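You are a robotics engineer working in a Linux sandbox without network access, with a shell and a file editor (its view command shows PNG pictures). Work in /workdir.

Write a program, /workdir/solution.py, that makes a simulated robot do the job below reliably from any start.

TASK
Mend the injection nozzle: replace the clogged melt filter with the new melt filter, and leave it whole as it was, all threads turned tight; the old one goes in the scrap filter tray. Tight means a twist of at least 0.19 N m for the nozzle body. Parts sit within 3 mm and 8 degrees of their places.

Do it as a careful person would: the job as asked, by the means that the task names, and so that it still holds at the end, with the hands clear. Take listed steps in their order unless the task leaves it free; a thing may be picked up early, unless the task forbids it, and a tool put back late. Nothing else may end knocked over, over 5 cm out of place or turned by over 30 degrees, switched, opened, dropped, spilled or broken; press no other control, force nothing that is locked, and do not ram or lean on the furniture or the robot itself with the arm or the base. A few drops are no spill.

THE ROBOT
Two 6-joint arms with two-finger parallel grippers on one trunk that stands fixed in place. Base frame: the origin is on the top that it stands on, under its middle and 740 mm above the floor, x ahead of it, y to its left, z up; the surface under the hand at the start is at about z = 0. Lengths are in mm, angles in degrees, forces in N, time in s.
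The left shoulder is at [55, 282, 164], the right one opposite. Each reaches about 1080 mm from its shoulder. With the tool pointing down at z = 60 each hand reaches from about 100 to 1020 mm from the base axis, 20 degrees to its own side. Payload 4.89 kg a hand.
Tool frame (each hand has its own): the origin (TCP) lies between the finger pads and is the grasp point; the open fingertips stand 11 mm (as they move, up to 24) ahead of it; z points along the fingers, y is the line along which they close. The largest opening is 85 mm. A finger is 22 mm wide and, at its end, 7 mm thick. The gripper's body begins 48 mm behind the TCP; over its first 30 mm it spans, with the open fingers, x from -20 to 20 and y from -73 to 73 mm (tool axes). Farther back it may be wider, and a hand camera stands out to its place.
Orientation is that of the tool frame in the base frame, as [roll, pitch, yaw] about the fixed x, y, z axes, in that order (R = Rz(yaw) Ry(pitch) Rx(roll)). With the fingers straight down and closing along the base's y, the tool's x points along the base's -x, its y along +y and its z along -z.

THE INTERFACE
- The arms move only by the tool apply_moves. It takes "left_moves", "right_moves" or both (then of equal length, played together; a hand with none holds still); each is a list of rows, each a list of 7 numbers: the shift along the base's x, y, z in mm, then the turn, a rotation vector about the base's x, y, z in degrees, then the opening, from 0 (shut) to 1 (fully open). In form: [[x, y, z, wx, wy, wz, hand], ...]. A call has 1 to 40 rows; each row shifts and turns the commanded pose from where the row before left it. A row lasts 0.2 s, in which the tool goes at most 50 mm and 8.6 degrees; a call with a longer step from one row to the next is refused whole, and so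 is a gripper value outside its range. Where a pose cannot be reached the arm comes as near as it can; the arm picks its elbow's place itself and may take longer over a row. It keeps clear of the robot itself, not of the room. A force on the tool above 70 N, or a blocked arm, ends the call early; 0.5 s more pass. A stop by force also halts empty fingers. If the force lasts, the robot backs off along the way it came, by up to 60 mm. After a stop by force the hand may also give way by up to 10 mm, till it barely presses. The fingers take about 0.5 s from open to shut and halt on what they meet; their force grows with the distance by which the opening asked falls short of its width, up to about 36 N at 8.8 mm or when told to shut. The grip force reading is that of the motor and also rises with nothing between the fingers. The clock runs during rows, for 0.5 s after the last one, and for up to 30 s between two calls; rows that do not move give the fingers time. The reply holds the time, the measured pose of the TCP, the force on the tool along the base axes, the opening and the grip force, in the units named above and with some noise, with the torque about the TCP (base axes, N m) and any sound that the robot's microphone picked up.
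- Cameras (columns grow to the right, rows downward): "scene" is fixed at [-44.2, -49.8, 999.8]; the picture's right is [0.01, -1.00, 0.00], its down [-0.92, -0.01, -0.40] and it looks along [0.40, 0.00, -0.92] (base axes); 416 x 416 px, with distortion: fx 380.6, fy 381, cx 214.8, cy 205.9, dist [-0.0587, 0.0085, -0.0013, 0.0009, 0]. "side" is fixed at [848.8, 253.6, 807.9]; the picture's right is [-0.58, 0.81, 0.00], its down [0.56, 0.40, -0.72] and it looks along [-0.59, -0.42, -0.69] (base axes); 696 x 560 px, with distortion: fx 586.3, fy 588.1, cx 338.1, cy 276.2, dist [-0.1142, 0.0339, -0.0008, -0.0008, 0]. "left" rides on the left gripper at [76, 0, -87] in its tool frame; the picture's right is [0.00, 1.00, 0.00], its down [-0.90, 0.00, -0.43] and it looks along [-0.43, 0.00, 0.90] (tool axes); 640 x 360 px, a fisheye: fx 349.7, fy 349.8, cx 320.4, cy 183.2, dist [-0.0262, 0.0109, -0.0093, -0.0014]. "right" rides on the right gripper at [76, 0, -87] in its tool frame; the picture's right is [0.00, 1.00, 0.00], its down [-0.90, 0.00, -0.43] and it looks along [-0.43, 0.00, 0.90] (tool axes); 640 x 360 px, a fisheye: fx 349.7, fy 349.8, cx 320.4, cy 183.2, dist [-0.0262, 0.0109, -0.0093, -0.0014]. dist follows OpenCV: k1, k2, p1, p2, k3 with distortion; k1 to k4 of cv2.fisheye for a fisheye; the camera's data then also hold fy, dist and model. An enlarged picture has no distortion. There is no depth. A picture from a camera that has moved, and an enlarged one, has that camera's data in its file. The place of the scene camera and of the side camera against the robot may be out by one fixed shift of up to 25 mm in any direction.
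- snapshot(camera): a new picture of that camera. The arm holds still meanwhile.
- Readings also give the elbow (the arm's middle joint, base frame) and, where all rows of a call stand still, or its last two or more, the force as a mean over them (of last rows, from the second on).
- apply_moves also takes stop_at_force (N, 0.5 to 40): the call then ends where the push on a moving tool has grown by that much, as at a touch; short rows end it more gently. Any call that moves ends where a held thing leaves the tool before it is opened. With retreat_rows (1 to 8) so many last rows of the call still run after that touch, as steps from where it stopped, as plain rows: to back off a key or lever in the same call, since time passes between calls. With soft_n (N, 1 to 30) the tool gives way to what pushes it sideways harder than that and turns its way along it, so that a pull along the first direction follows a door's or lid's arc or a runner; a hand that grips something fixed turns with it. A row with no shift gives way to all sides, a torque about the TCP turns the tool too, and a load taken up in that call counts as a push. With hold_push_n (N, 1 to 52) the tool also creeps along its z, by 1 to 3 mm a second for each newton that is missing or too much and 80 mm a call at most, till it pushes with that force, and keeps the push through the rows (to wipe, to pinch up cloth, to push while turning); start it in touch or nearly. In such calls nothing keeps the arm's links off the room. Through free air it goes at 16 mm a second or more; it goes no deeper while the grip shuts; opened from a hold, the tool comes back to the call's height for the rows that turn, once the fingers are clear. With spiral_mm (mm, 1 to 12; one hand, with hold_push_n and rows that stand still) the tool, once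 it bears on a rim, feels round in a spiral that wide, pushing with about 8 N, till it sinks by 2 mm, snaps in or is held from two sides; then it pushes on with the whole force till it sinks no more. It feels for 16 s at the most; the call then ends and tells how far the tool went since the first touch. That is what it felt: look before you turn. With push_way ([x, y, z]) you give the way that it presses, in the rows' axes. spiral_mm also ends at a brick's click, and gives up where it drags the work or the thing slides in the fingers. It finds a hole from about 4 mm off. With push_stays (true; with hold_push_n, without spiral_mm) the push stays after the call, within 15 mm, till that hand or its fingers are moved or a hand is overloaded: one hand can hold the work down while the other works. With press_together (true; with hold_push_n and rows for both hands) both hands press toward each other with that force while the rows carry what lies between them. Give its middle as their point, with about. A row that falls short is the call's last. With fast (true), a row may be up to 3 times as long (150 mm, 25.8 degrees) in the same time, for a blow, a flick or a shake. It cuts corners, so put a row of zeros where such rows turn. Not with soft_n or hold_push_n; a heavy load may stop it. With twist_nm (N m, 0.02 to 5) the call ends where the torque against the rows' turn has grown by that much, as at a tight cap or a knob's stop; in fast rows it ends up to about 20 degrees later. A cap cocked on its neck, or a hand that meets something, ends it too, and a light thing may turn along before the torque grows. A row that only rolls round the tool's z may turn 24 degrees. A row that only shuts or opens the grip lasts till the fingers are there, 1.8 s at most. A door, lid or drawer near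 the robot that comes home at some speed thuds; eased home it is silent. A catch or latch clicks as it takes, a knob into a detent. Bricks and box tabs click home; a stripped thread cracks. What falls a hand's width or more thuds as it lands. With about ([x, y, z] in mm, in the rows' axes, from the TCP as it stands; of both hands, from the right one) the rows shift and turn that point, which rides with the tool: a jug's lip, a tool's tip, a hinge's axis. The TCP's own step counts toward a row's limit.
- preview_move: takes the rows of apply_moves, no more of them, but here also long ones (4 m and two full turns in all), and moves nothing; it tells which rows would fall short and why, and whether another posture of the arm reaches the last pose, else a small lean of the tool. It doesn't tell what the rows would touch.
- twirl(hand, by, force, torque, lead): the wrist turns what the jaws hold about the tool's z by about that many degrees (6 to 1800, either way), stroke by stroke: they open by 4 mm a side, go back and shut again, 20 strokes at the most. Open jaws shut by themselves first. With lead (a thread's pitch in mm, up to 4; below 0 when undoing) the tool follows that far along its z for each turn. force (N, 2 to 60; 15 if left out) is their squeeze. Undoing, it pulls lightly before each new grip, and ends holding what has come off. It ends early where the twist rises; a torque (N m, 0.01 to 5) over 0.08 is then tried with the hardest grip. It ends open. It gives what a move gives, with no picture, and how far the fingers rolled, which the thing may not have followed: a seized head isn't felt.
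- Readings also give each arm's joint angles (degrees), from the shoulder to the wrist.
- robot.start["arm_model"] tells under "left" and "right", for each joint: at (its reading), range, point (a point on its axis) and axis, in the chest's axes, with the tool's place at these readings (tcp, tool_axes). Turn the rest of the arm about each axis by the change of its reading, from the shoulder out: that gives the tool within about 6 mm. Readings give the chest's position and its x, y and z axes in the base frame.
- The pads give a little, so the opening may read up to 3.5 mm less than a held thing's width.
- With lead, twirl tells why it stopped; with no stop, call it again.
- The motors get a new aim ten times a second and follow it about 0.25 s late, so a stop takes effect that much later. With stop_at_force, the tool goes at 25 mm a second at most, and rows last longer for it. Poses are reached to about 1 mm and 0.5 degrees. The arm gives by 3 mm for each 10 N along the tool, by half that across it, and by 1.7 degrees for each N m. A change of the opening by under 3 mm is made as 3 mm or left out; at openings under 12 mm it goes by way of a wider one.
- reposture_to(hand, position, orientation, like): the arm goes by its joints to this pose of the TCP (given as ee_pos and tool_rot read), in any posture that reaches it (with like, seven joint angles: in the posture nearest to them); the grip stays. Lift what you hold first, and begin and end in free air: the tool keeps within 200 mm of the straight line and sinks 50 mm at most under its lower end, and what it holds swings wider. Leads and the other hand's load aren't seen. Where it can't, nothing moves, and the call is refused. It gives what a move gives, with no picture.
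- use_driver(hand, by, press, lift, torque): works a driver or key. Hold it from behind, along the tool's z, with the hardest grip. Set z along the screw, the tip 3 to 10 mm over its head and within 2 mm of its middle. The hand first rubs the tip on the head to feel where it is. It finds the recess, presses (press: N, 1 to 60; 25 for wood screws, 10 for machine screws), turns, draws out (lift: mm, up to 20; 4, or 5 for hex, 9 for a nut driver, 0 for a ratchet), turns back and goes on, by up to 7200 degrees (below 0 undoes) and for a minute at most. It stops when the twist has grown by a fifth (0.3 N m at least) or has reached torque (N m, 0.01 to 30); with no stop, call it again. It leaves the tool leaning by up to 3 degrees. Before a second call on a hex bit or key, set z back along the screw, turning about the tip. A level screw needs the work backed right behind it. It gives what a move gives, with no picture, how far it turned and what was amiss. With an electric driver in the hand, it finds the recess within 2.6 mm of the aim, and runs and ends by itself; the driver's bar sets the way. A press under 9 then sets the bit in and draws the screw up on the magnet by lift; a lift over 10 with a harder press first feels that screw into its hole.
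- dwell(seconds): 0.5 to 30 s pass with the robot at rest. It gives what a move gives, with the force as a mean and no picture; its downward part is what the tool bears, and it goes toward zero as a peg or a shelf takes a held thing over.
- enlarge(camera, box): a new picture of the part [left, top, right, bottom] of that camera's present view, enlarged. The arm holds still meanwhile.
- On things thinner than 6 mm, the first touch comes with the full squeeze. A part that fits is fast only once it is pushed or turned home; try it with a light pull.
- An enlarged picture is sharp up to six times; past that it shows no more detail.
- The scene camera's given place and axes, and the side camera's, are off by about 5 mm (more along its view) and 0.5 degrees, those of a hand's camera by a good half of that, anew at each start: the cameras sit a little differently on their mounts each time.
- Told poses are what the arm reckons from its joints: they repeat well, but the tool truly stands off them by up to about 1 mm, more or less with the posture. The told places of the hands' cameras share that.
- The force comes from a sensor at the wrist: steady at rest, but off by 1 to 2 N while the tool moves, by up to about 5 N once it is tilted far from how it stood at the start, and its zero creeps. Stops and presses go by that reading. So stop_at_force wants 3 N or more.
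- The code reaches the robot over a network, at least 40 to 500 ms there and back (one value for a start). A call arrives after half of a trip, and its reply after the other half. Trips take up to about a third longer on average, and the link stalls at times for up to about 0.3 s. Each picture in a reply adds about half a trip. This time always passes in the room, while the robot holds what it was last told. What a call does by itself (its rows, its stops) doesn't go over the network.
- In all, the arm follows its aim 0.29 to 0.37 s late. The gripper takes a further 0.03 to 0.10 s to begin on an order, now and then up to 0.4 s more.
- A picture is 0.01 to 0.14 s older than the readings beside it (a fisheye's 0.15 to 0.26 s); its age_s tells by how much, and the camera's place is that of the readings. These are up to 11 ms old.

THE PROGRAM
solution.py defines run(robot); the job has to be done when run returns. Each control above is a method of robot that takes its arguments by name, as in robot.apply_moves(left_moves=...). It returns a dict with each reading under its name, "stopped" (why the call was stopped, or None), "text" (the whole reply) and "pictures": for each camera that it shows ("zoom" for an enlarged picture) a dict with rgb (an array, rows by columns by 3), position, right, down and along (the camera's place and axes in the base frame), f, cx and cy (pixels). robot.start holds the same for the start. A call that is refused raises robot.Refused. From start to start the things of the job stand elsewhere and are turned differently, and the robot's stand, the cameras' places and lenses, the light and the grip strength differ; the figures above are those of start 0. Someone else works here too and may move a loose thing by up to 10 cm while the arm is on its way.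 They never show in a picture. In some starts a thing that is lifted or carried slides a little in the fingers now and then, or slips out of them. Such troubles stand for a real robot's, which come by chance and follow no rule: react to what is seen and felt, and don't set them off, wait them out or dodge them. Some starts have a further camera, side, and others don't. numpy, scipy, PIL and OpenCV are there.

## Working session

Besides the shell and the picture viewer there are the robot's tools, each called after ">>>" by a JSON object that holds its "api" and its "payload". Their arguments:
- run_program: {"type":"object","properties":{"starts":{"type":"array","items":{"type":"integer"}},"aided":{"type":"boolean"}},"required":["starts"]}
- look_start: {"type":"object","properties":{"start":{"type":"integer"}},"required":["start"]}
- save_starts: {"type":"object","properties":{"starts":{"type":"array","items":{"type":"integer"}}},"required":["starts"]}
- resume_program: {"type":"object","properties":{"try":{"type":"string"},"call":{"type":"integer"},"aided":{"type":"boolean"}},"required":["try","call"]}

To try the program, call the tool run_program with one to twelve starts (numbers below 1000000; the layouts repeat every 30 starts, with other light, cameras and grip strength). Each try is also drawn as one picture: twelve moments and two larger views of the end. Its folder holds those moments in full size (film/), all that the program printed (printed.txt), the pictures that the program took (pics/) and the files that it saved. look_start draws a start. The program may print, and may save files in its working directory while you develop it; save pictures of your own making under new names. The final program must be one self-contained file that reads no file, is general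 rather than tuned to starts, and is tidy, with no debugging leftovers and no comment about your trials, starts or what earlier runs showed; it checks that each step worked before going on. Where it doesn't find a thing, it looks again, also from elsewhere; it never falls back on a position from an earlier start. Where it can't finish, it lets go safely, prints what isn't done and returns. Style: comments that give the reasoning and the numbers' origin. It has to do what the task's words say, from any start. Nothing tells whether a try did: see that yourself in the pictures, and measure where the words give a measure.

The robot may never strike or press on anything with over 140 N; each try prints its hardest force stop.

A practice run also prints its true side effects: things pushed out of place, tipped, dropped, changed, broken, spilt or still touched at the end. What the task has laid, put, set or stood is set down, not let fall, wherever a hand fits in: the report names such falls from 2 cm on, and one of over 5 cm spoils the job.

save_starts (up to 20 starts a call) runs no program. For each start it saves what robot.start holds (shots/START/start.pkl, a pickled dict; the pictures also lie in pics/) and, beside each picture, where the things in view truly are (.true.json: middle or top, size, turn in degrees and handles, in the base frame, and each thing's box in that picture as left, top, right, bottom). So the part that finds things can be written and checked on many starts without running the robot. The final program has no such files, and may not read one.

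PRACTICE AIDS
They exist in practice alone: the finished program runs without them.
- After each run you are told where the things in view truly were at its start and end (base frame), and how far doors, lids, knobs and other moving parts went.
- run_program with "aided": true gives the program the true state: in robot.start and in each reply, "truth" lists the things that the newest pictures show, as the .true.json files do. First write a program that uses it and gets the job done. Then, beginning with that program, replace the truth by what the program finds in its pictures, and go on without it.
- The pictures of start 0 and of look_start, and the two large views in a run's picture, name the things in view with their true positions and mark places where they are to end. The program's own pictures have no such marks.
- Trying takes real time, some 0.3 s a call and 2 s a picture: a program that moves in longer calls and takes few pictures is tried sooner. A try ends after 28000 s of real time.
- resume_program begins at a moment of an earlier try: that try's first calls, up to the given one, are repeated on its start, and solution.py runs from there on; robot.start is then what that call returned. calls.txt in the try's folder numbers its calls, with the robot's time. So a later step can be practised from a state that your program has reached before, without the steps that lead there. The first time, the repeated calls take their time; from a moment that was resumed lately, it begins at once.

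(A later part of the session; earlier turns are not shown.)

```bash
cd /workdir && wc -l src/*.py && cat src/g_job.py
```

```text
   175 src/a_base.py
   100 src/b_flat.py
   228 src/c_round.py
   283 src/d_arm.py
   205 src/e_cell.py
   267 src/f_look.py
   553 src/g_job.py
    37 src/x1.py
    79 src/z_dev.py
    30 src/z_drop.py
    40 src/z_res.py
  1997 total


class Handling(Looking):
    """Picking the parts up and putting them down."""

    @staticmethod
    def low_grasp(part, point, depth, yaw, tilt):
        """The pose in which the leading corner of the pads goes some depth past a point of a lying part's axis."""
        depth = min(depth, part.width / 2 - 2.5, point[2] - 2.5)  # 2.5 mm short of what the part lies on
        pose = np.array([0, 0, 0, yaw, tilt], float)
        corner = (-11 * np.sign(tilt), 0, fingertips(part.across(pose)))
        pose[:3] = point - depth * UP - tool_axes(pose) @ corner
        return pose

    @staticmethod
    def grasps(hand, part, tilts=TILTS):
        """Poses in which a hand can take a standing part, the plainest first."""
        return hand.facing(part.foot + part.grip * UP, tilts)

    def side_grasps(self, part, shares):
        """Poses that take a lying part across its width, slanted toward its top by these shares of its lean."""
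        axes = [part.axis, -part.axis] if part.reversible and part.axis[2] < 0.3 else [part.axis]
        poses = []
        for share, depth, side, axis in itertools.product(shares, (15, 4), (1, -1), axes):
            toward, lean = bearing(axis)
            waist = part.middle + (part.waist - part.height / 2) * axis
            poses.append([self.low_grasp(part, waist, depth, toward + 90 * (1 - side), side * share * lean)])
        return poses

    def end_grasps(self, part):
        """Poses that take a lying part by its ends, for when it has rolled up against something."""
        toward, _ = bearing(part.axis)
        poses = []
        for tilt, aside, yaw in itertools.product(TILTS, (0, 6, -6), (toward + 90, toward - 90)):
            aside += 11 * np.sign(tilt) * (abs(tilt) < 25)  # steep fingers have their middles over it, not a corner
            poses.append([self.low_grasp(part, part.middle + turn("z", yaw) @ (aside, 0, 0), 5, yaw, tilt)])
        return poses

    def holds(self, part, taker):
        """Ways to take a part that is only to be moved, the best first: plans, and whether the pick is snug."""
        if not part.lying:
            def plans(hand):  # to hand it over takes all the reach there is, which slanted fingers have
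                return self.grasps(hand, part, TILTS if hand is taker else TILTS[::-1])[:, None]

            return [(plans, False), (plans, True)]
        # A slant of about half the lean lets the hand stand the part up; other holds only get it to more room.
        raising, flat = self.side_grasps(part, (0.5, 0.4, 0.6)), self.side_grasps(part, (0, -0.25, 0.25, -0.5))
        ends = self.end_grasps(part) if part.height < 65 else []  # the fingers open 85 mm
        kinds = (raising, False), (flat, False), (ends, False), (ends, True), (raising, True), (flat, True)
        return [(lambda hand, options=options: options, snug) for options, snug in kinds]

    def fetch(self, part, plans, hands=None):
        """Pick a part up. plans(hand) gives options, each a grasp and the poses that must be possible after it."""
        hands = hands or self.hands[:1]
        for _ in range(4):
            for hand in [] if part.lying else hands:
                with contextlib.suppress(NoRoom):
                    return self.pick(hand, part, plans)
            takers = [(hand, option[-1][4]) for hand in hands for option in plans(hand)]
            if not takers:
                break
            self.ferry(part, *takers[0])
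        raise NoRoom("the %s cannot be taken as it has to be" % part.name)

    def ferry(self, part, taker, tilt):
        """Move a part, by whichever hand and grasp will do, to stand where a hand can take it at a tilt."""
        if not part.lying:
            self.spurned.append(part.foot)
        for (plans, snug), hand in itertools.product(self.holds(part, taker), self.hands):
            try:
                self.pick(hand, part, plans, snug)
            except NoRoom:
                continue
            self.lift(hand)
            self.park(hand, taker, tilt)
            return self.find_lost()
        for other in self.parts if part.lying else []:  # it may have rolled up against another part
            loose = other.foot is not None and other.foot[2] < 1 and not other.lying
            if loose and np.linalg.norm((other.foot - part.middle)[:2]) < 100:
                return self.ferry(other, self.hands[0], 0)
        raise NoRoom("neither hand reaches the %s" % part.name)

    def pick(self, hand, part, plans, snug=False):
        """Look at a part from just over it, go down round it and shut the fingers; returns the hand.

        A snug pick opens less, and lets the fingers brush what stands beside the part.
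        """
        for _ in range(4):
            options = np.array(plans(hand))
            if not len(options):
                raise NoRoom("the %s cannot be taken where it has to go" % part.name)
            size = part.across(options[0, 0])
            opening = size + (9 if snug else 20)
            tool = np.vstack([gripper_balls(size)[:12], gripper_balls(opening)])  # the fingers shut and open
            tool[:24, 3] -= 9 * snug
            tried = [any((np.abs(grasp - pose) < (10, 10, 10, 25, 25)).all() for pose in self.blocked)
                     for grasp in hand.unwound(options[:, 0])]
            options = options if all(tried) else options[np.logical_not(tried)]
            top = self.stack_top() if self.mounted(part) else part.top[2] + part.lying * part.radius
            lifted = options[:, :1] + (0, 0, CARRY + (top - part.foot[2] if self.mounted(part) else 0), 0, 0)
            options = np.concatenate([options, lifted, backed(options[:, :1], top - options[:, :1, 2] + 70)], 1)
            grasp, *later, above = self.choose(hand, options, tool, [part])
            hand.jaws(opening)
            self.travel(hand, above, then=[grasp, *later])
            foot, yaw = part.foot, part.yaw
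            if not part.lying and not self.measure(hand, part):
                break
            if np.linalg.norm(part.foot - foot) > 5 or abs(wrap(part.yaw - yaw)) > 12 and part is self.band:
                continue
            grasp[:3] += part.foot - foot
            near = backed(grasp, top - grasp[2] + 32)  # the fingertips are still over the part's top
            stopped = hand.follow([near], 10, still=0) or hand.follow([grasp], 5, stop_at_force=8)
            if stopped and part.lying:  # a finger may have landed on what the part lies next to
                hand.follow([near], 10)
                hand.jaws(size + 6)
                stopped = hand.follow([grasp], 5, stop_at_force=8)
            log("descent", stopped, hand.pose - grasp)
            if not stopped and self.shut_on(hand, part, grasp):
                return hand
            self.blocked.append(grasp)
            hand.jaws(opening)
            hand.follow([above], 10)
            break
        raise self.lose(part, part.foot, "the %s is not where it was" % part.name)

    @staticmethod
    def lose(part, place, why):
        """Note that a part has to be searched for; returns the failure to raise."""
        part.foot, part.lost_at = None, place
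        return Failed(why)

    def shut_on(self, hand, part, grasp):
        """Shut the fingers; returns whether they stopped at the part's size."""
        hand.settle(grasp)
        hand.jaws(0)
        log("took", part.name, hand.width, hand.pose - grasp, hand.force)
        terminal = 6 if part is self.band and part.lying else 0  # it may stick out sideways
        if not -2.5 < hand.width - part.across(grasp) < 2 + terminal:
            return False
        hand.grip, part.foot = Grip(part, hand.pose, hand.width), None
        return True

    @staticmethod
    def let_go(hand, xy, z, margin=20):
        """Open in two steps, since a sudden opening can flick a light part."""
        part = hand.grip.part
        part.stand(xy, z)
        part.yaw, hand.grip = hand.pose[3] + hand.grip.yaw, None
        hand.jaws(hand.width + 5, part.width + margin)
        return part

    def release(self, hand, xy, z):
        """Let go, draw back and see that the part stands where it was left."""
        part = self.let_go(hand, xy, z)
        top = self.stack_top() if self.mounted(part) else part.top[2]
        self.draw_back(hand, top + 70)
        if not self.measure(hand, part):
            raise self.lose(part, part.foot, "the %s did not stay where it was put" % part.name)
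        if part is self.band and part.yaw_score < 0.45:
            self.find_terminal()

    def lift(self, hand):
        """Draw the held part straight up, until it is clear of the fixture or the tray."""
        foot = hand.grip.foot(hand.pose)
        under = np.linalg.norm(foot[:2] - self.plate[:2]) < 15
        height = max(self.stack_top() + COMFORT + 2 if under else CARRY, foot[2] + 15)
        stopped = hand.follow([hand.pose + (0, 0, height - foot[2], 0, 0)], 5, still=0, stop_at_force=30)
        log("lifted", hand.grip.part.name, hand.force, hand.width, stopped)
        self.check_load(hand)
        if stopped:
            raise Failed("the %s is caught as it rises" % hand.grip.part.name)

    def lower(self, hand, z, force):
        """Go down until the held part bears on something; returns how far its foot then is over height z.

        It may have slid up between the fingers, so the way goes on 20 mm past that height.
        """
        def over():
            return hand.grip.foot(hand.pose)[2] - z

        stopped = over() > 12 and hand.follow([hand.pose - (0, 0, over() - 8, 0, 0)], 5, 0, stop_at_force=force + 1)
        stopped = stopped or hand.follow([hand.pose - (0, 0, over() + 20, 0, 0)], 1.5, 0, stop_at_force=force)
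        log("lowered", hand.grip.part.name, over(), hand.pose, hand.force, hand.width, bool(stopped))
        self.check_load(hand)
        if not stopped and abs(over()) > 2.5:
            raise NoRoom("the %s found no footing" % hand.grip.part.name)
        return over()

    def set_down(self, hand, z):
        self.lower(hand, z, 4)
        self.release(hand, hand.grip.foot(hand.pose), z)

    def cramped(self, hand, spots, tilt):
        """For each spot of the table, the share of the yaws at which a hand at a tilt has no room there."""
        poses = np.array([(x, y, 40, hand.heading((x, y)) + yaw, tilt) for x, y, _ in spots
                          for yaw in range(-150, 151, 30)])
        return (self.room(hand, poses, gripper_balls(63)) < COMFORT - 1).reshape(len(spots), -1).mean(1)

    def free_spots(self, giver, taker, tilt):
        """Bare table near the fixture where a taker can pick up at a tilt what a giver holds, the best first."""
        spots = grid(self.plate[0] + span(300, 15), self.plate[1] + span(300, 15), [0])
        disc = np.array([turn("z", a) @ (r, 0, 0) for a in range(0, 360, 30) for r in (15, 35, 55)], np.float32)
        table = np.max([shown([view], "table", spots[:, None] + disc) for view in self.overview], 0)
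        spots = spots[np.sort(table, 1)[:, 1] > 0.5]
        gap = self.distance(spots + 10 * UP)
        others = [self.plate, *self.spurned] + [part.foot for part in self.parts if part.foot is not None]
        apart = np.linalg.norm(spots[:, None, :2] - [place[:2] for place in others], axis=2)
        # 125 mm keeps the camera, which stands out 107 mm, off the other parts at any yaw.
        cost = apart[:, 0] + 5 * np.maximum(125 - apart.min(1), 0) + 5 * np.maximum(55 - gap, 0)
        least = np.inf
        for some in np.array_split(np.argsort(cost), len(spots) // 40 + 1):
            if not len(some) or cost[some[0]] > least + 60:  # none of the rest can come near the best
                cost[some] += 150
                continue
            cramped = self.cramped(taker, spots[some], tilt)
            cost[some] += 150 * cramped + 1000 * (cramped == 1)
            if giver is not taker:  # both have to reach it, the taker at least with its fingers slanted outward
                slant = giver.grip.tilt if giver.grip.can_stand else giver.pose[4]
                cost[some] += 2000 * (self.cramped(giver, spots[some], slant) == 1)
                cost[some] += 1000 * (cramped == 1) * (self.cramped(taker, spots[some], -45) == 1)
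            least = min(least, cost[some].min())
        return spots[np.argsort(cost)[:200]]

    def park(self, hand, taker=None, tilt=0):
        """Stand the held part on a free spot of the table, for the working hand or another taker."""
        grip = hand.grip
        if not grip.can_stand:
            return self.lay_down(hand)
        spots = self.free_spots(hand, taker or self.hands[0], tilt)
        options = [[grip.pose(spot, z, yaw) for z in (1, CARRY, 100)] for some in np.array_split(spots, 20)
                   for turns in (slice(0, 7), slice(7, None)) for spot in some for yaw in hand.yaws(spot)[turns]]
        down, above, _ = self.choose(hand, options, hand.tool(20))
        log("parking", grip.part.name, down)
        self.travel(hand, above, then=[down])
        self.set_down(hand, 0)

    def lay_down(self, hand):
        """Lay a part that cannot be stood up from this hold on a free spot, turned so that it can from the next."""
        self.spurned.append(hand.pose)
        down = np.array([(x, y, 30, yaw, hand.pose[4]) for x, y, _ in self.free_spots(hand, self.hands[0], 0)
                         for yaw in hand.yaws((x, y))])
        raising = down * (1, 1, 1, 1, 0) + (0, 0, 0, hand.grip.toward, 45)
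        options = np.stack([at_height(down, 50), down, raising, backed(raising, 70)], 1)
        try:
            above, down, *_ = self.choose(hand, options, gripper_balls(hand.width + 20))
        except NoRoom:  # then the other hand has to raise it
            above, down = self.choose(hand, options[:, :2], gripper_balls(hand.width + 20))
        self.travel(hand, above, then=[down])
        self.abandon(hand)

    def mount(self, hand, yaws):
        """Carry the held part over the fixture, at one of some yaws, and lower it until it rests."""
        grip, part = hand.grip, hand.grip.part
        top, z = self.stack_top(), part.rest
        options = [[grip.pose(self.plate, height, yaw) for height in (top + COMFORT + 2, top + 5, z)] for yaw in yaws]
        above, near, down = self.choose(hand, options, hand.tool(20))
        self.travel(hand, above, then=[down])
        hand.follow([near], 10, stop_at_force=6)
        hand.settle(near)
        over = self.lower(hand, z, 6)
        for spiral in (3, 5):
            # It is on the rim, or has slid down in the fingers. Higher up, it hangs too far askew to be felt in.
            if 2.5 < over < part.rim - z + 8:
                hand.send([], still=10, hold_push_n=10, spiral_mm=spiral, push_way=[0, 0, -1])
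                self.check_load(hand)
                over = grip.foot(hand.pose)[2] - z
                log("spiral", over, hand.pose - down, hand.force)
        if over > min(part.rim - z - 4, 12) or np.linalg.norm((hand.pose - down)[:2]) > 9:
            raise Failed("the %s does not go home" % part.name)
        self.release(hand, self.plate, z)

    @staticmethod
    def abandon(hand):
        """Give up a hold. If the part is still between the fingers, first bring it down on what is under it."""
        part = hand.grip.part
        part.lost_at, part.yaw, hand.grip = hand.grip.foot(hand.pose), hand.pose[3] + hand.grip.yaw, None
        if hand.width > 3:
            hand.follow([at_height(hand.pose, 20)], 1.5, 0, stop_at_force=4)
            hand.jaws(hand.width + 5, hand.width + 20)

    def recover(self):
        """After a step has failed: put down what is held, find what is lost and free what is caught."""
        for hand in self.hands:
            if hand.grip:
                hand.send([], still=3)
                if abs(hand.width - hand.grip.width) > 3:
                    self.abandon(hand)
                else:
                    hand.grip.slide = 15.0  # which may be why the step failed
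                    self.lift(hand)
                    self.park(hand)
        self.find_lost()
        for part in filter(self.askew, self.parts):
            self.ferry(part, self.hands[0], 0)

    def find_lost(self):
        for part in self.parts:
            if part.foot is None and part.lost_at is not None:
                self.search(part, part.lost_at)


PITCH = 2.0  # mm a turn: the body rises 6 mm in the three turns that free it
TIGHT = 0.19  # N m, as the task asks


class Job(Handling):
    """The steps. Each begins from wherever its part is, so that it can be tried again."""

    band_home = body_home = None  # the yaws that they had when they were first taken

    def at_fixture(self, part, z, yaw):
        return np.array([*self.plate[:2], z + part.grip, yaw, 0.0])

    def band_grasps(self):
        """Yaws at which the fingers miss the terminal; first those at which the camera sees it."""
        return [self.band.yaw + side + more for side in (180, 0) for more in (0, 20, -20, 40, -40)]

    def take_off_band(self):
        band = self.band
        if self.mounted(band):
            hand = self.fetch(band, lambda hand: [[self.at_fixture(band, band.foot[2], yaw)]
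                                                  for yaw in self.band_grasps()])
            self.band_home = band.yaw if self.band_home is None else self.band_home
            self.lift(hand)
            self.park(hand)

    def stroke(self):
        """The lowest and highest yaw between which the hand can turn the body."""
        hand, body = self.hands[0], self.body
        heading = hand.heading(self.plate)
        options = [[self.at_fixture(body, body.seat, heading + yaw) for yaw in np.linspace(a, a + size, 21)]
                   for size in (300, 240, 180, 120, 60) for a in np.arange(-150, 151 - size, 30)]
        poses = self.choose(hand, options, gripper_balls(body.width + 20))
        return poses[0, 3], poses[-1, 3]

    def take_body(self, yaw, yaws):
        """Grip the body on its thread, with the other arm clear of a stroke over these yaws."""
        body = self.body
        return self.pick(self.hands[0], body,
                         lambda hand: [[self.at_fixture(body, body.foot[2], each) for each in (yaw, *yaws)]])

    def regrip(self, hand, yaw, z):
        """Let the body go, turn the wrist back and take it again."""
        body = self.let_go(hand, self.plate, z, margin=12)
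        hand.roll(yaw - hand.pose[3], 0, 23)
        grasp = self.at_fixture(body, z, yaw)
        hand.follow([grasp], 10)
        if not self.shut_on(hand, body, grasp):
            raise Failed("the nozzle body cannot be gripped again")

    def take_off_body(self):
        body = self.body
        if not self.mounted(body):
            return
        low, high = self.stroke()
        z = body.foot[2]
        hand = self.take_body(low, np.linspace(low, high, 7))
        self.body_home = body.yaw if self.body_home is None else self.body_home
        left = (body.rest - z) / PITCH * 360 + 40  # degrees to the thread's end, and a little past it
        for _ in range(40):
            if left > 5:
                if hand.pose[3] > high - 5:
                    self.regrip(hand, low, z)
                before = hand.pose[3]
                hand.roll(min(high - before, left), PITCH, 15, still=1)
                log("undo", left, hand.pose, hand.force, hand.torque)
                left -= hand.pose[3] - before
                z = min(z + PITCH * (hand.pose[3] - before) / 360, body.rest)
            elif hand.follow([hand.pose + (0, 0, 6, 0, 0)], 1.5, 0, stop_at_force=14):  # 5 N of that is its weight
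                self.check_load(hand)
                hand.follow([self.at_fixture(body, z, hand.pose[3])], 5)
                left = 120
            else:
                self.lift(hand)
                return self.park(hand)
        self.let_go(hand, self.plate, z)
        raise Failed("the nozzle body does not come off its thread")

    def tray_places(self, hand, tilt):
        """Poses that stand the old filter in the tray, in its middle if that can be reached."""
        spots = placed(grid([0, 20, -20, 35, -35], [0, 15, -15], [TRAY_FLOOR + self.old.grip]), self.tray)
        poses = np.concatenate([hand.facing(spot, [tilt]) for spot in spots])
        return np.stack([poses, poses + (0, 0, 45, 0, 0)], 1)

    def onward_plans(self, hand, part, places):
        """Options for a filter, which may be turned on the way but must keep its tilt in the hand."""
        options = []
        for tilt in TILTS:
            try:
                place = self.choose(hand, places(hand, tilt), gripper_balls(part.width + 20), [part])
            except NoRoom:
                continue
            options += [[grasp, *place] for grasp in self.grasps(hand, part, [tilt])]
        return options

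    def scrap_old_filter(self):
        old = self.old
        if self.in_tray(old):
            return
        hand = self.fetch(old, lambda hand: self.onward_plans(hand, old, self.tray_places), self.hands)
        self.lift(hand)
        for _ in range(3):
            down, above = self.choose(hand, self.tray_places(hand, hand.grip.tilt), hand.tool(20))
            self.travel(hand, above, then=[down])
            # The tray is loose. The hand hides more than half of it, so it need only fit as well as it does anywhere.
            view = hand.glance()
            _, there = find_pattern([view], TRAY, self.tray, 4, self.tray[2] + span(4, 4), 4)
            _, best = find_pattern([view], TRAY, self.tray, 140, np.arange(0, 180, 30), 20)
            log("tray", _, best, "known", self.tray, there)
            if there > max(0.2, best - 0.12):
                self.set_down(hand, TRAY_FLOOR)
                if self.in_tray(old):
                    return
                raise Failed("the clogged filter is not in the tray")
            self.find_tray([view], self.tray, 140)
        raise Failed("the scrap tray does not stay put")

    def fit_new_filter(self):
        new = self.new

        def places(hand, tilt):
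            poses = hand.facing((*self.plate[:2], new.seat + new.grip), [tilt])
            return np.stack([poses, poses + (0, 0, 30, 0, 0)], 1)

        if not self.mounted(new):
            hand = self.fetch(new, lambda hand: self.onward_plans(hand, new, places))
            self.lift(hand)
            self.mount(hand, hand.yaws(self.plate))

    def put_back(self, part, yaws, home):
        """Take a part at one of yaws() and mount it turned as it was at home."""
        hand = self.fetch(part, lambda hand: [[(*part.foot[:2], part.foot[2] + part.grip, yaw, 0),
                                               self.at_fixture(part, part.rest, yaw + home - part.yaw)]
                                              for yaw in yaws(hand)])
        self.lift(hand)
        self.mount(hand, [home - hand.grip.yaw])

    def screw_on_body(self):
        body = self.body
        if not self.mounted(body):
            # The thread takes wherever the body is set on, and is tight some 6 degrees short of three turns later.
            self.put_back(body, lambda hand: hand.yaws(body.foot), self.body_home - 6)
        low, high = self.stroke()
        z = body.foot[2]
        hand = self.take_body(high, np.linspace(low, high, 7))
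        zero, slow, twist = hand.torque[2], 0, 0.0
        for _ in range(60):
            if hand.pose[3] < low + 8:
                self.regrip(hand, high, z)
            before = hand.pose[3]
            if slow:  # once the twist has risen, go on in small steps and read it at rest
                hand.roll(-5, PITCH, 2, still=3)
                twist = hand.torque[2] - zero
                slow = slow + 1 if twist > 0.05 or slow < 4 else 0
            else:
                slow = int(bool(hand.roll(low - before, PITCH, 12, still=2, twist_nm=0.12, soft_n=3)))
            z = max(z + PITCH * (hand.pose[3] - before) / 360, body.seat)
            log("do up", slow, (body.rest - z) * 180, hand.pose, hand.force, hand.torque, twist)
            if twist > 0.15 and z > body.seat + PITCH / 2:  # stiff half a turn or more too soon: cocked
                self.release(hand, self.plate, z)
                self.take_off_body()
                raise Failed("the nozzle body does not run down its thread")
            if twist > 1.5 * TIGHT or slow > 15:  # half as much again covers the sensor's error
                break
        held = hand.torque[2]
        self.release(hand, self.plate, body.seat)
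        log("tight", held - hand.torque[2])
        if held - hand.torque[2] < TIGHT + 0.02:  # the sensor's zero creeps, so compare with the empty hand
            raise Failed("the nozzle body is not tight")

    def slide_on_band(self):
        band = self.band
        if not self.mounted(band):
            self.put_back(band, lambda hand: self.band_grasps(), self.band_home)
        for _ in range(3):  # being round, it can roll a little between the pads
            error = wrap(self.band_home - band.yaw)
            log("band yaw", band.yaw, self.band_home)
            if abs(error) < 3.5:
                return
            hand = self.pick(self.hands[0], band, lambda hand: [
                [self.at_fixture(band, band.seat, yaw + more) for more in np.linspace(0, error, 13)]
                for yaw in self.band_grasps()])
            hand.roll(wrap(self.band_home - band.yaw), 0, 5, still=2)
            self.release(hand, self.plate, band.seat)
        raise Failed("the heater band's terminal does not point as it did")

    def check_tray(self):
        """The tray and the filter in it are light, and a jolt since may have parted them."""
        old = self.old
        if self.in_tray(old):
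            hand = self.look_at(old.middle, (140, 190, 260))
            self.tray = shoved([hand.glance()], TRAY, self.tray)
            if not (self.inspect(old, old.middle) if old.lying else self.measure(hand, old)):
                self.search(old, old.middle)
        self.scrap_old_filter()

    def stand_clear(self):
        for hand in self.hands:
            if hand.pose[2] < 250:
                self.travel(hand, hand.unwound(hand.rests()[0]))

    def persist(self, step):
        """Do a step, in up to eight attempts."""
        self.margin = 0.0
        for tries_left in range(7, -1, -1):
            try:
                self.recover()
                return step()
            except Failed as why:
                log("FAILED", step.__name__, str(why))
                if not tries_left or isinstance(why, Gone):
                    raise
                if isinstance(why, NoRoom):
                    self.think_again()

    def think_again(self):
        """Plan with another margin next time. Once all three are used up, take a new look at what has fallen."""
        self.margin = (self.margin + 8) % 24
        for part in self.parts:
            if not self.margin and part.foot is not None and part.lying and not self.in_tray(part):
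                part.foot, part.lost_at = None, part.middle

    def steps(self):
        return [(self.survey, "find the things"),
                (self.take_off_band, "take the heater band off"),
                (self.take_off_body, "unscrew the nozzle body"),
                (self.scrap_old_filter, "put the clogged filter in the scrap tray"),
                (self.fit_new_filter, "put the new filter in"),
                (self.screw_on_body, "screw the nozzle body on tight"),
                (self.slide_on_band, "put the heater band back"),
                (self.check_tray, "see that the clogged filter is still in the tray"),
                (self.stand_clear, "take the hands clear")]

    def give_up(self):
        """Set down what is held and raise the hands, as far as that can still be done."""
        self.floor = self.margin = 0.0
        for hand in self.hands:
            with contextlib.suppress(Failed, self.robot.Refused):
                if hand.grip:
                    self.abandon(hand)
                self.draw_back(hand, 200)


def run(robot):
    job = Job(robot)
    steps = job.steps()
    try:
        while steps:
            job.persist(steps[0][0])
            steps.pop(0)
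    except (Failed, robot.Refused) as why:
        print("Stopped because %s. Not done: %s." % (why, "; ".join(words for _, words in steps)))
        job.give_up()
```

```bash
cd /workdir && python3 -c "
from PIL import Image
ims=[Image.open('runs/051_start134/pics/%s.png'%n) for n in ['025_zoom','033_zoom','042_zoom','242_zoom','313_zoom','322_zoom']]
print([i.size for i in ims])
w,h=ims[0].size
s=560/w
ims=[i.resize((560,int(i.size[1]*560/i.size[0]))) for i in ims]
H=max(i.size[1] for i in ims)
m=Image.new('RGB',(560*3,H*2))
for k,i in enumerate(ims): m.paste(i,(560*(k%3),H*(k//3)))
m.save('v/a.png')
"; sed -n 1,175p src/a_base.py
```

```text
[(640, 640), (640, 640), (640, 640), (640, 640), (640, 640), (640, 640)]
"""Replace the melt filter of an injection nozzle.

The nozzle stands tip up on a fixture. Its heater band slides off upward, its body unscrews from a threaded
stub, and the filter stands loose in that stub. So, as the leaflet draws it: band off, body off, old filter
into the scrap tray, new filter in, body on and tight, band on.

Every place is found in the pictures, and looked at again from close by just before a hand goes there. Only the
things' sizes and colours are given; they were measured in the hand cameras' pictures. Moves are planned against
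a model of both arms and of all that was found. Each step checks its result, and is tried again from wherever
its part then is. Lengths are in mm and angles in degrees, in the base frame.
"""

import collections
import contextlib
import itertools
import math

import cv2
import numpy as np
from scipy.optimize import least_squares
from scipy.spatial.transform import Rotation

UP = np.array([0.0, 0.0, 1.0])
TABLE_COLOUR = (0.22, 0.42, 4.7)  # logarithms of red/green, green/blue and green, in an average picture


class Failed(Exception):
    """A step that could not be done; the text says which."""


class NoRoom(Failed):
    """No pose or way was found in which the arm clears everything."""


class Gone(Failed):
    """A part that shows from nowhere, so that trying again is of no use."""


def turn(axis, degrees):
    """Rotation matrices about one base axis, for one angle or an array of them."""
    a = np.radians(np.asarray(degrees, float))
    i, j = {"x": (1, 2), "y": (2, 0), "z": (0, 1)}[axis]
    m = np.zeros(a.shape + (3, 3)) + np.eye(3)
    m[..., i, i] = m[..., j, j] = np.cos(a)
    m[..., j, i] = np.sin(a)
    m[..., i, j] = -np.sin(a)
    return m


def wrap(degrees, period=360.0):
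    return (degrees + period / 2) % period - period / 2


def bearing(axis):
    """Compass direction of a unit vector, and its angle from the upright."""
    return np.degrees([math.atan2(axis[1], axis[0]), math.acos(axis[2])])


def ramp(x, low, high):
    return np.clip((x - low) / (high - low), 0.0, 1.0)


def grid(*axes):
    """Every combination of the given values, one per row."""
    return np.stack(np.meshgrid(*axes, indexing="ij"), -1).reshape(-1, len(axes)).astype(float)


def span(reach, step):
    n = int(round(reach / step))
    return np.arange(-n, n + 1) * float(step)


class View:
    """A picture and the camera that took it. The views of one camera share how the table last looked in it."""

    def __init__(self, data, trim=np.zeros(6), table=None):
        self.data = data
        self.table = list(TABLE_COLOUR) if table is None else table
        self.rgb = np.asarray(data["rgb"])
        self.clear = np.ones(self.rgb.shape[:2], np.float32)
        self.maps, self.edge_maps = {}, {}
        self.retrim(trim)

    def retrim(self, trim):
        """Correct the told place of the camera: a shift (mm) and a turn (degrees) in its own axes."""
        axes = np.column_stack([self.data[k] for k in ("right", "down", "along")]).astype(float)
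        self.origin = np.asarray(self.data["position"], float) + axes @ trim[:3]
        self.axes = axes @ Rotation.from_rotvec(trim[3:], degrees=True).as_matrix()

    def pixels(self, points):
        d = self.data
        p = (np.asarray(points, np.float32) - self.origin.astype(np.float32)) @ self.axes.astype(np.float32)
        x, y, z = p[..., 0], p[..., 1], np.maximum(p[..., 2], 1.0)
        k = [float(c) for c in d.get("dist", ())]
        if d.get("model") == "fisheye":
            r = np.maximum(np.hypot(x, y), 1e-6)
            t = np.arctan2(r, z)
            s = np.minimum(t * t, 1.5)
            gain = t * (1 + s * (k[0] + s * (k[1] + s * (k[2] + s * k[3])))) / r
            a, b = x * gain, y * gain
        else:
            a, b = x / z, y / z
            if k:
                s = np.minimum(a * a + b * b, 1.5)  # the polynomial folds back far outside the picture
                gain = 1 + s * (k[0] + s * (k[1] + s * k[4]))
                a, b = (a * gain + 2 * k[2] * a * b + k[3] * (s + 2 * a * a),
                        b * gain + 2 * k[3] * a * b + k[2] * (s + 2 * b * b))
        return np.stack([d["f"] * a + d["cx"], d.get("fy", d["f"]) * b + d["cy"]], -1).astype(np.float32)

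    def scale(self, point):
        """Pixels per mm at a point."""
        offset = np.asarray(point, float) - self.origin
        return self.data["f"] / (np.linalg.norm(offset) if self.data.get("model") else offset @ self.axes[:, 2])

    def hide(self, centres, radii):
        """Mark what these balls cover as not worth looking at."""
        depth = (centres - self.origin) @ self.axes[:, 2]
        uv = self.pixels(centres)
        sizes = self.data["f"] * radii / np.maximum(depth, 1)
        for (u, v), size in zip(uv[depth > 30], sizes[depth > 30]):
            cv2.circle(self.clear, (int(u), int(v)), int(size), 0, -1)

    @staticmethod
    def read(image, uv):
        """Values of an image at pixel positions of shape (rows, columns, 2); 0 outside it."""
        return np.concatenate([cv2.remap(image, np.ascontiguousarray(uv[i:i + 30000]), None, cv2.INTER_LINEAR)
                               for i in range(0, len(uv), 30000)])  # the most rows that OpenCV takes

    def colour(self, name):
        """How well each pixel fits a material, 0 to 1.

        Log ratios of the channels do not change with exposure or shadow. In (red/green, green/blue)
        the teal paint lies near (-0.7, 0.05), the red tray near (1.5, 0.2), paper near (0.03, 0.05),
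        steel near (0.06, 0.17) and the burnt crust of the clogged filter near (0.25, 0.25), once the
        brown table is put at (0.28, 0.45). The ramps lie about halfway between these.
        """
        if not self.maps:
            r, g, b = np.log(cv2.GaussianBlur(self.rgb.astype(np.float32), (0, 0), 0.8) + 6).transpose(2, 0, 1)
            rg, gb = r - g, g - b
            brown = (rg > 0.08) & (rg < 0.55) & (gb > np.maximum(rg + 0.08, 0.22)) & (gb < 0.8)
            if brown.mean() > 0.12:  # only the table is that wide, so it tells the colour cast and the exposure
                self.table[:] = [np.median(channel[brown]) for channel in (rg, gb, g)]
            rg0, gb0, g0 = self.table
            rg, gb = rg - rg0 + 0.28, gb - gb0 + 0.45
            lit = ramp(g - g0, -1.5, -1.0)
            self.maps.update(
                redness=rg,
                white=ramp(b - g0 + gb0, -0.6, 1.0) * ramp(-np.abs(rg + gb - 0.2), -0.5, -0.3),
                teal=ramp(-rg, 0.08, 0.3) * ramp(gb, -0.35, -0.15) * ramp(g0 - g, -0.3, 0.0),
                red=ramp(rg, 0.65, 0.95) * ramp(-gb, -0.9, -0.6),
                paper=ramp(-np.abs(rg + gb - 0.1), -0.4, -0.25) * ramp(g - g0, -0.4, 0.0),
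                burnt=ramp(-np.abs(rg - 0.28), -0.16, -0.09) * ramp(rg - gb, -0.12, -0.06) * ramp(g0 - g, 0.15, 0.4),
                table=ramp(-np.hypot(rg - 0.28, 0.7 * (gb - 0.45)), -0.26, -0.14) * lit)
            self.maps["foreign"] = 1 - np.max([self.maps[k] for k in ("table", "teal", "red")], 0)
        return self.maps[name].astype(np.float32, copy=False)

    def edges(self, blur):
        """Edge map as (cos, sin) of twice the gradient's angle, scaled from 0 (flat) to 1 (a stark edge)."""
        blur = 0.7 * 1.15 ** round(math.log(max(blur / 0.7, 1), 1.15))
        if blur not in self.edge_maps:
            self.edge_maps = dict(list(self.edge_maps.items())[-4:])  # they are large, so few are kept
            image = np.log(cv2.GaussianBlur(self.rgb.astype(np.float32), (0, 0), blur) + 12)
            gx, gy = (cv2.Sobel(image, cv2.CV_32F, *order) * (blur / 8) for order in ((1, 0), (0, 1)))
            xx, yy, xy = (gx * gx).sum(2), (gy * gy).sum(2), (gx * gy).sum(2)
            strength = np.sqrt(xx + yy) + 1e-6
            gain = 1 / (strength * (strength + 0.08))  # a step of about 12 % in brightness counts half
            self.edge_maps[blur] = np.dstack([(xx - yy) * gain, 2 * xy * gain]).astype(np.float32)
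        return self.edge_maps[blur]

    def along_edges(self, points, tangents, blur):
        """Agreement (-1 to 1) of the picture's edges with lines through points, and how far each is in sight."""
        uv = self.pixels(points)
        du, dv = np.moveaxis(self.pixels(points + 0.3 * tangents) - uv, -1, 0)
        cos, sin = np.moveaxis(self.read(self.edges(blur), uv), -1, 0)
        return (cos * (dv * dv - du * du) - sin * 2 * du * dv) / (du * du + dv * dv + 1e-9), self.read(self.clear, uv)
```

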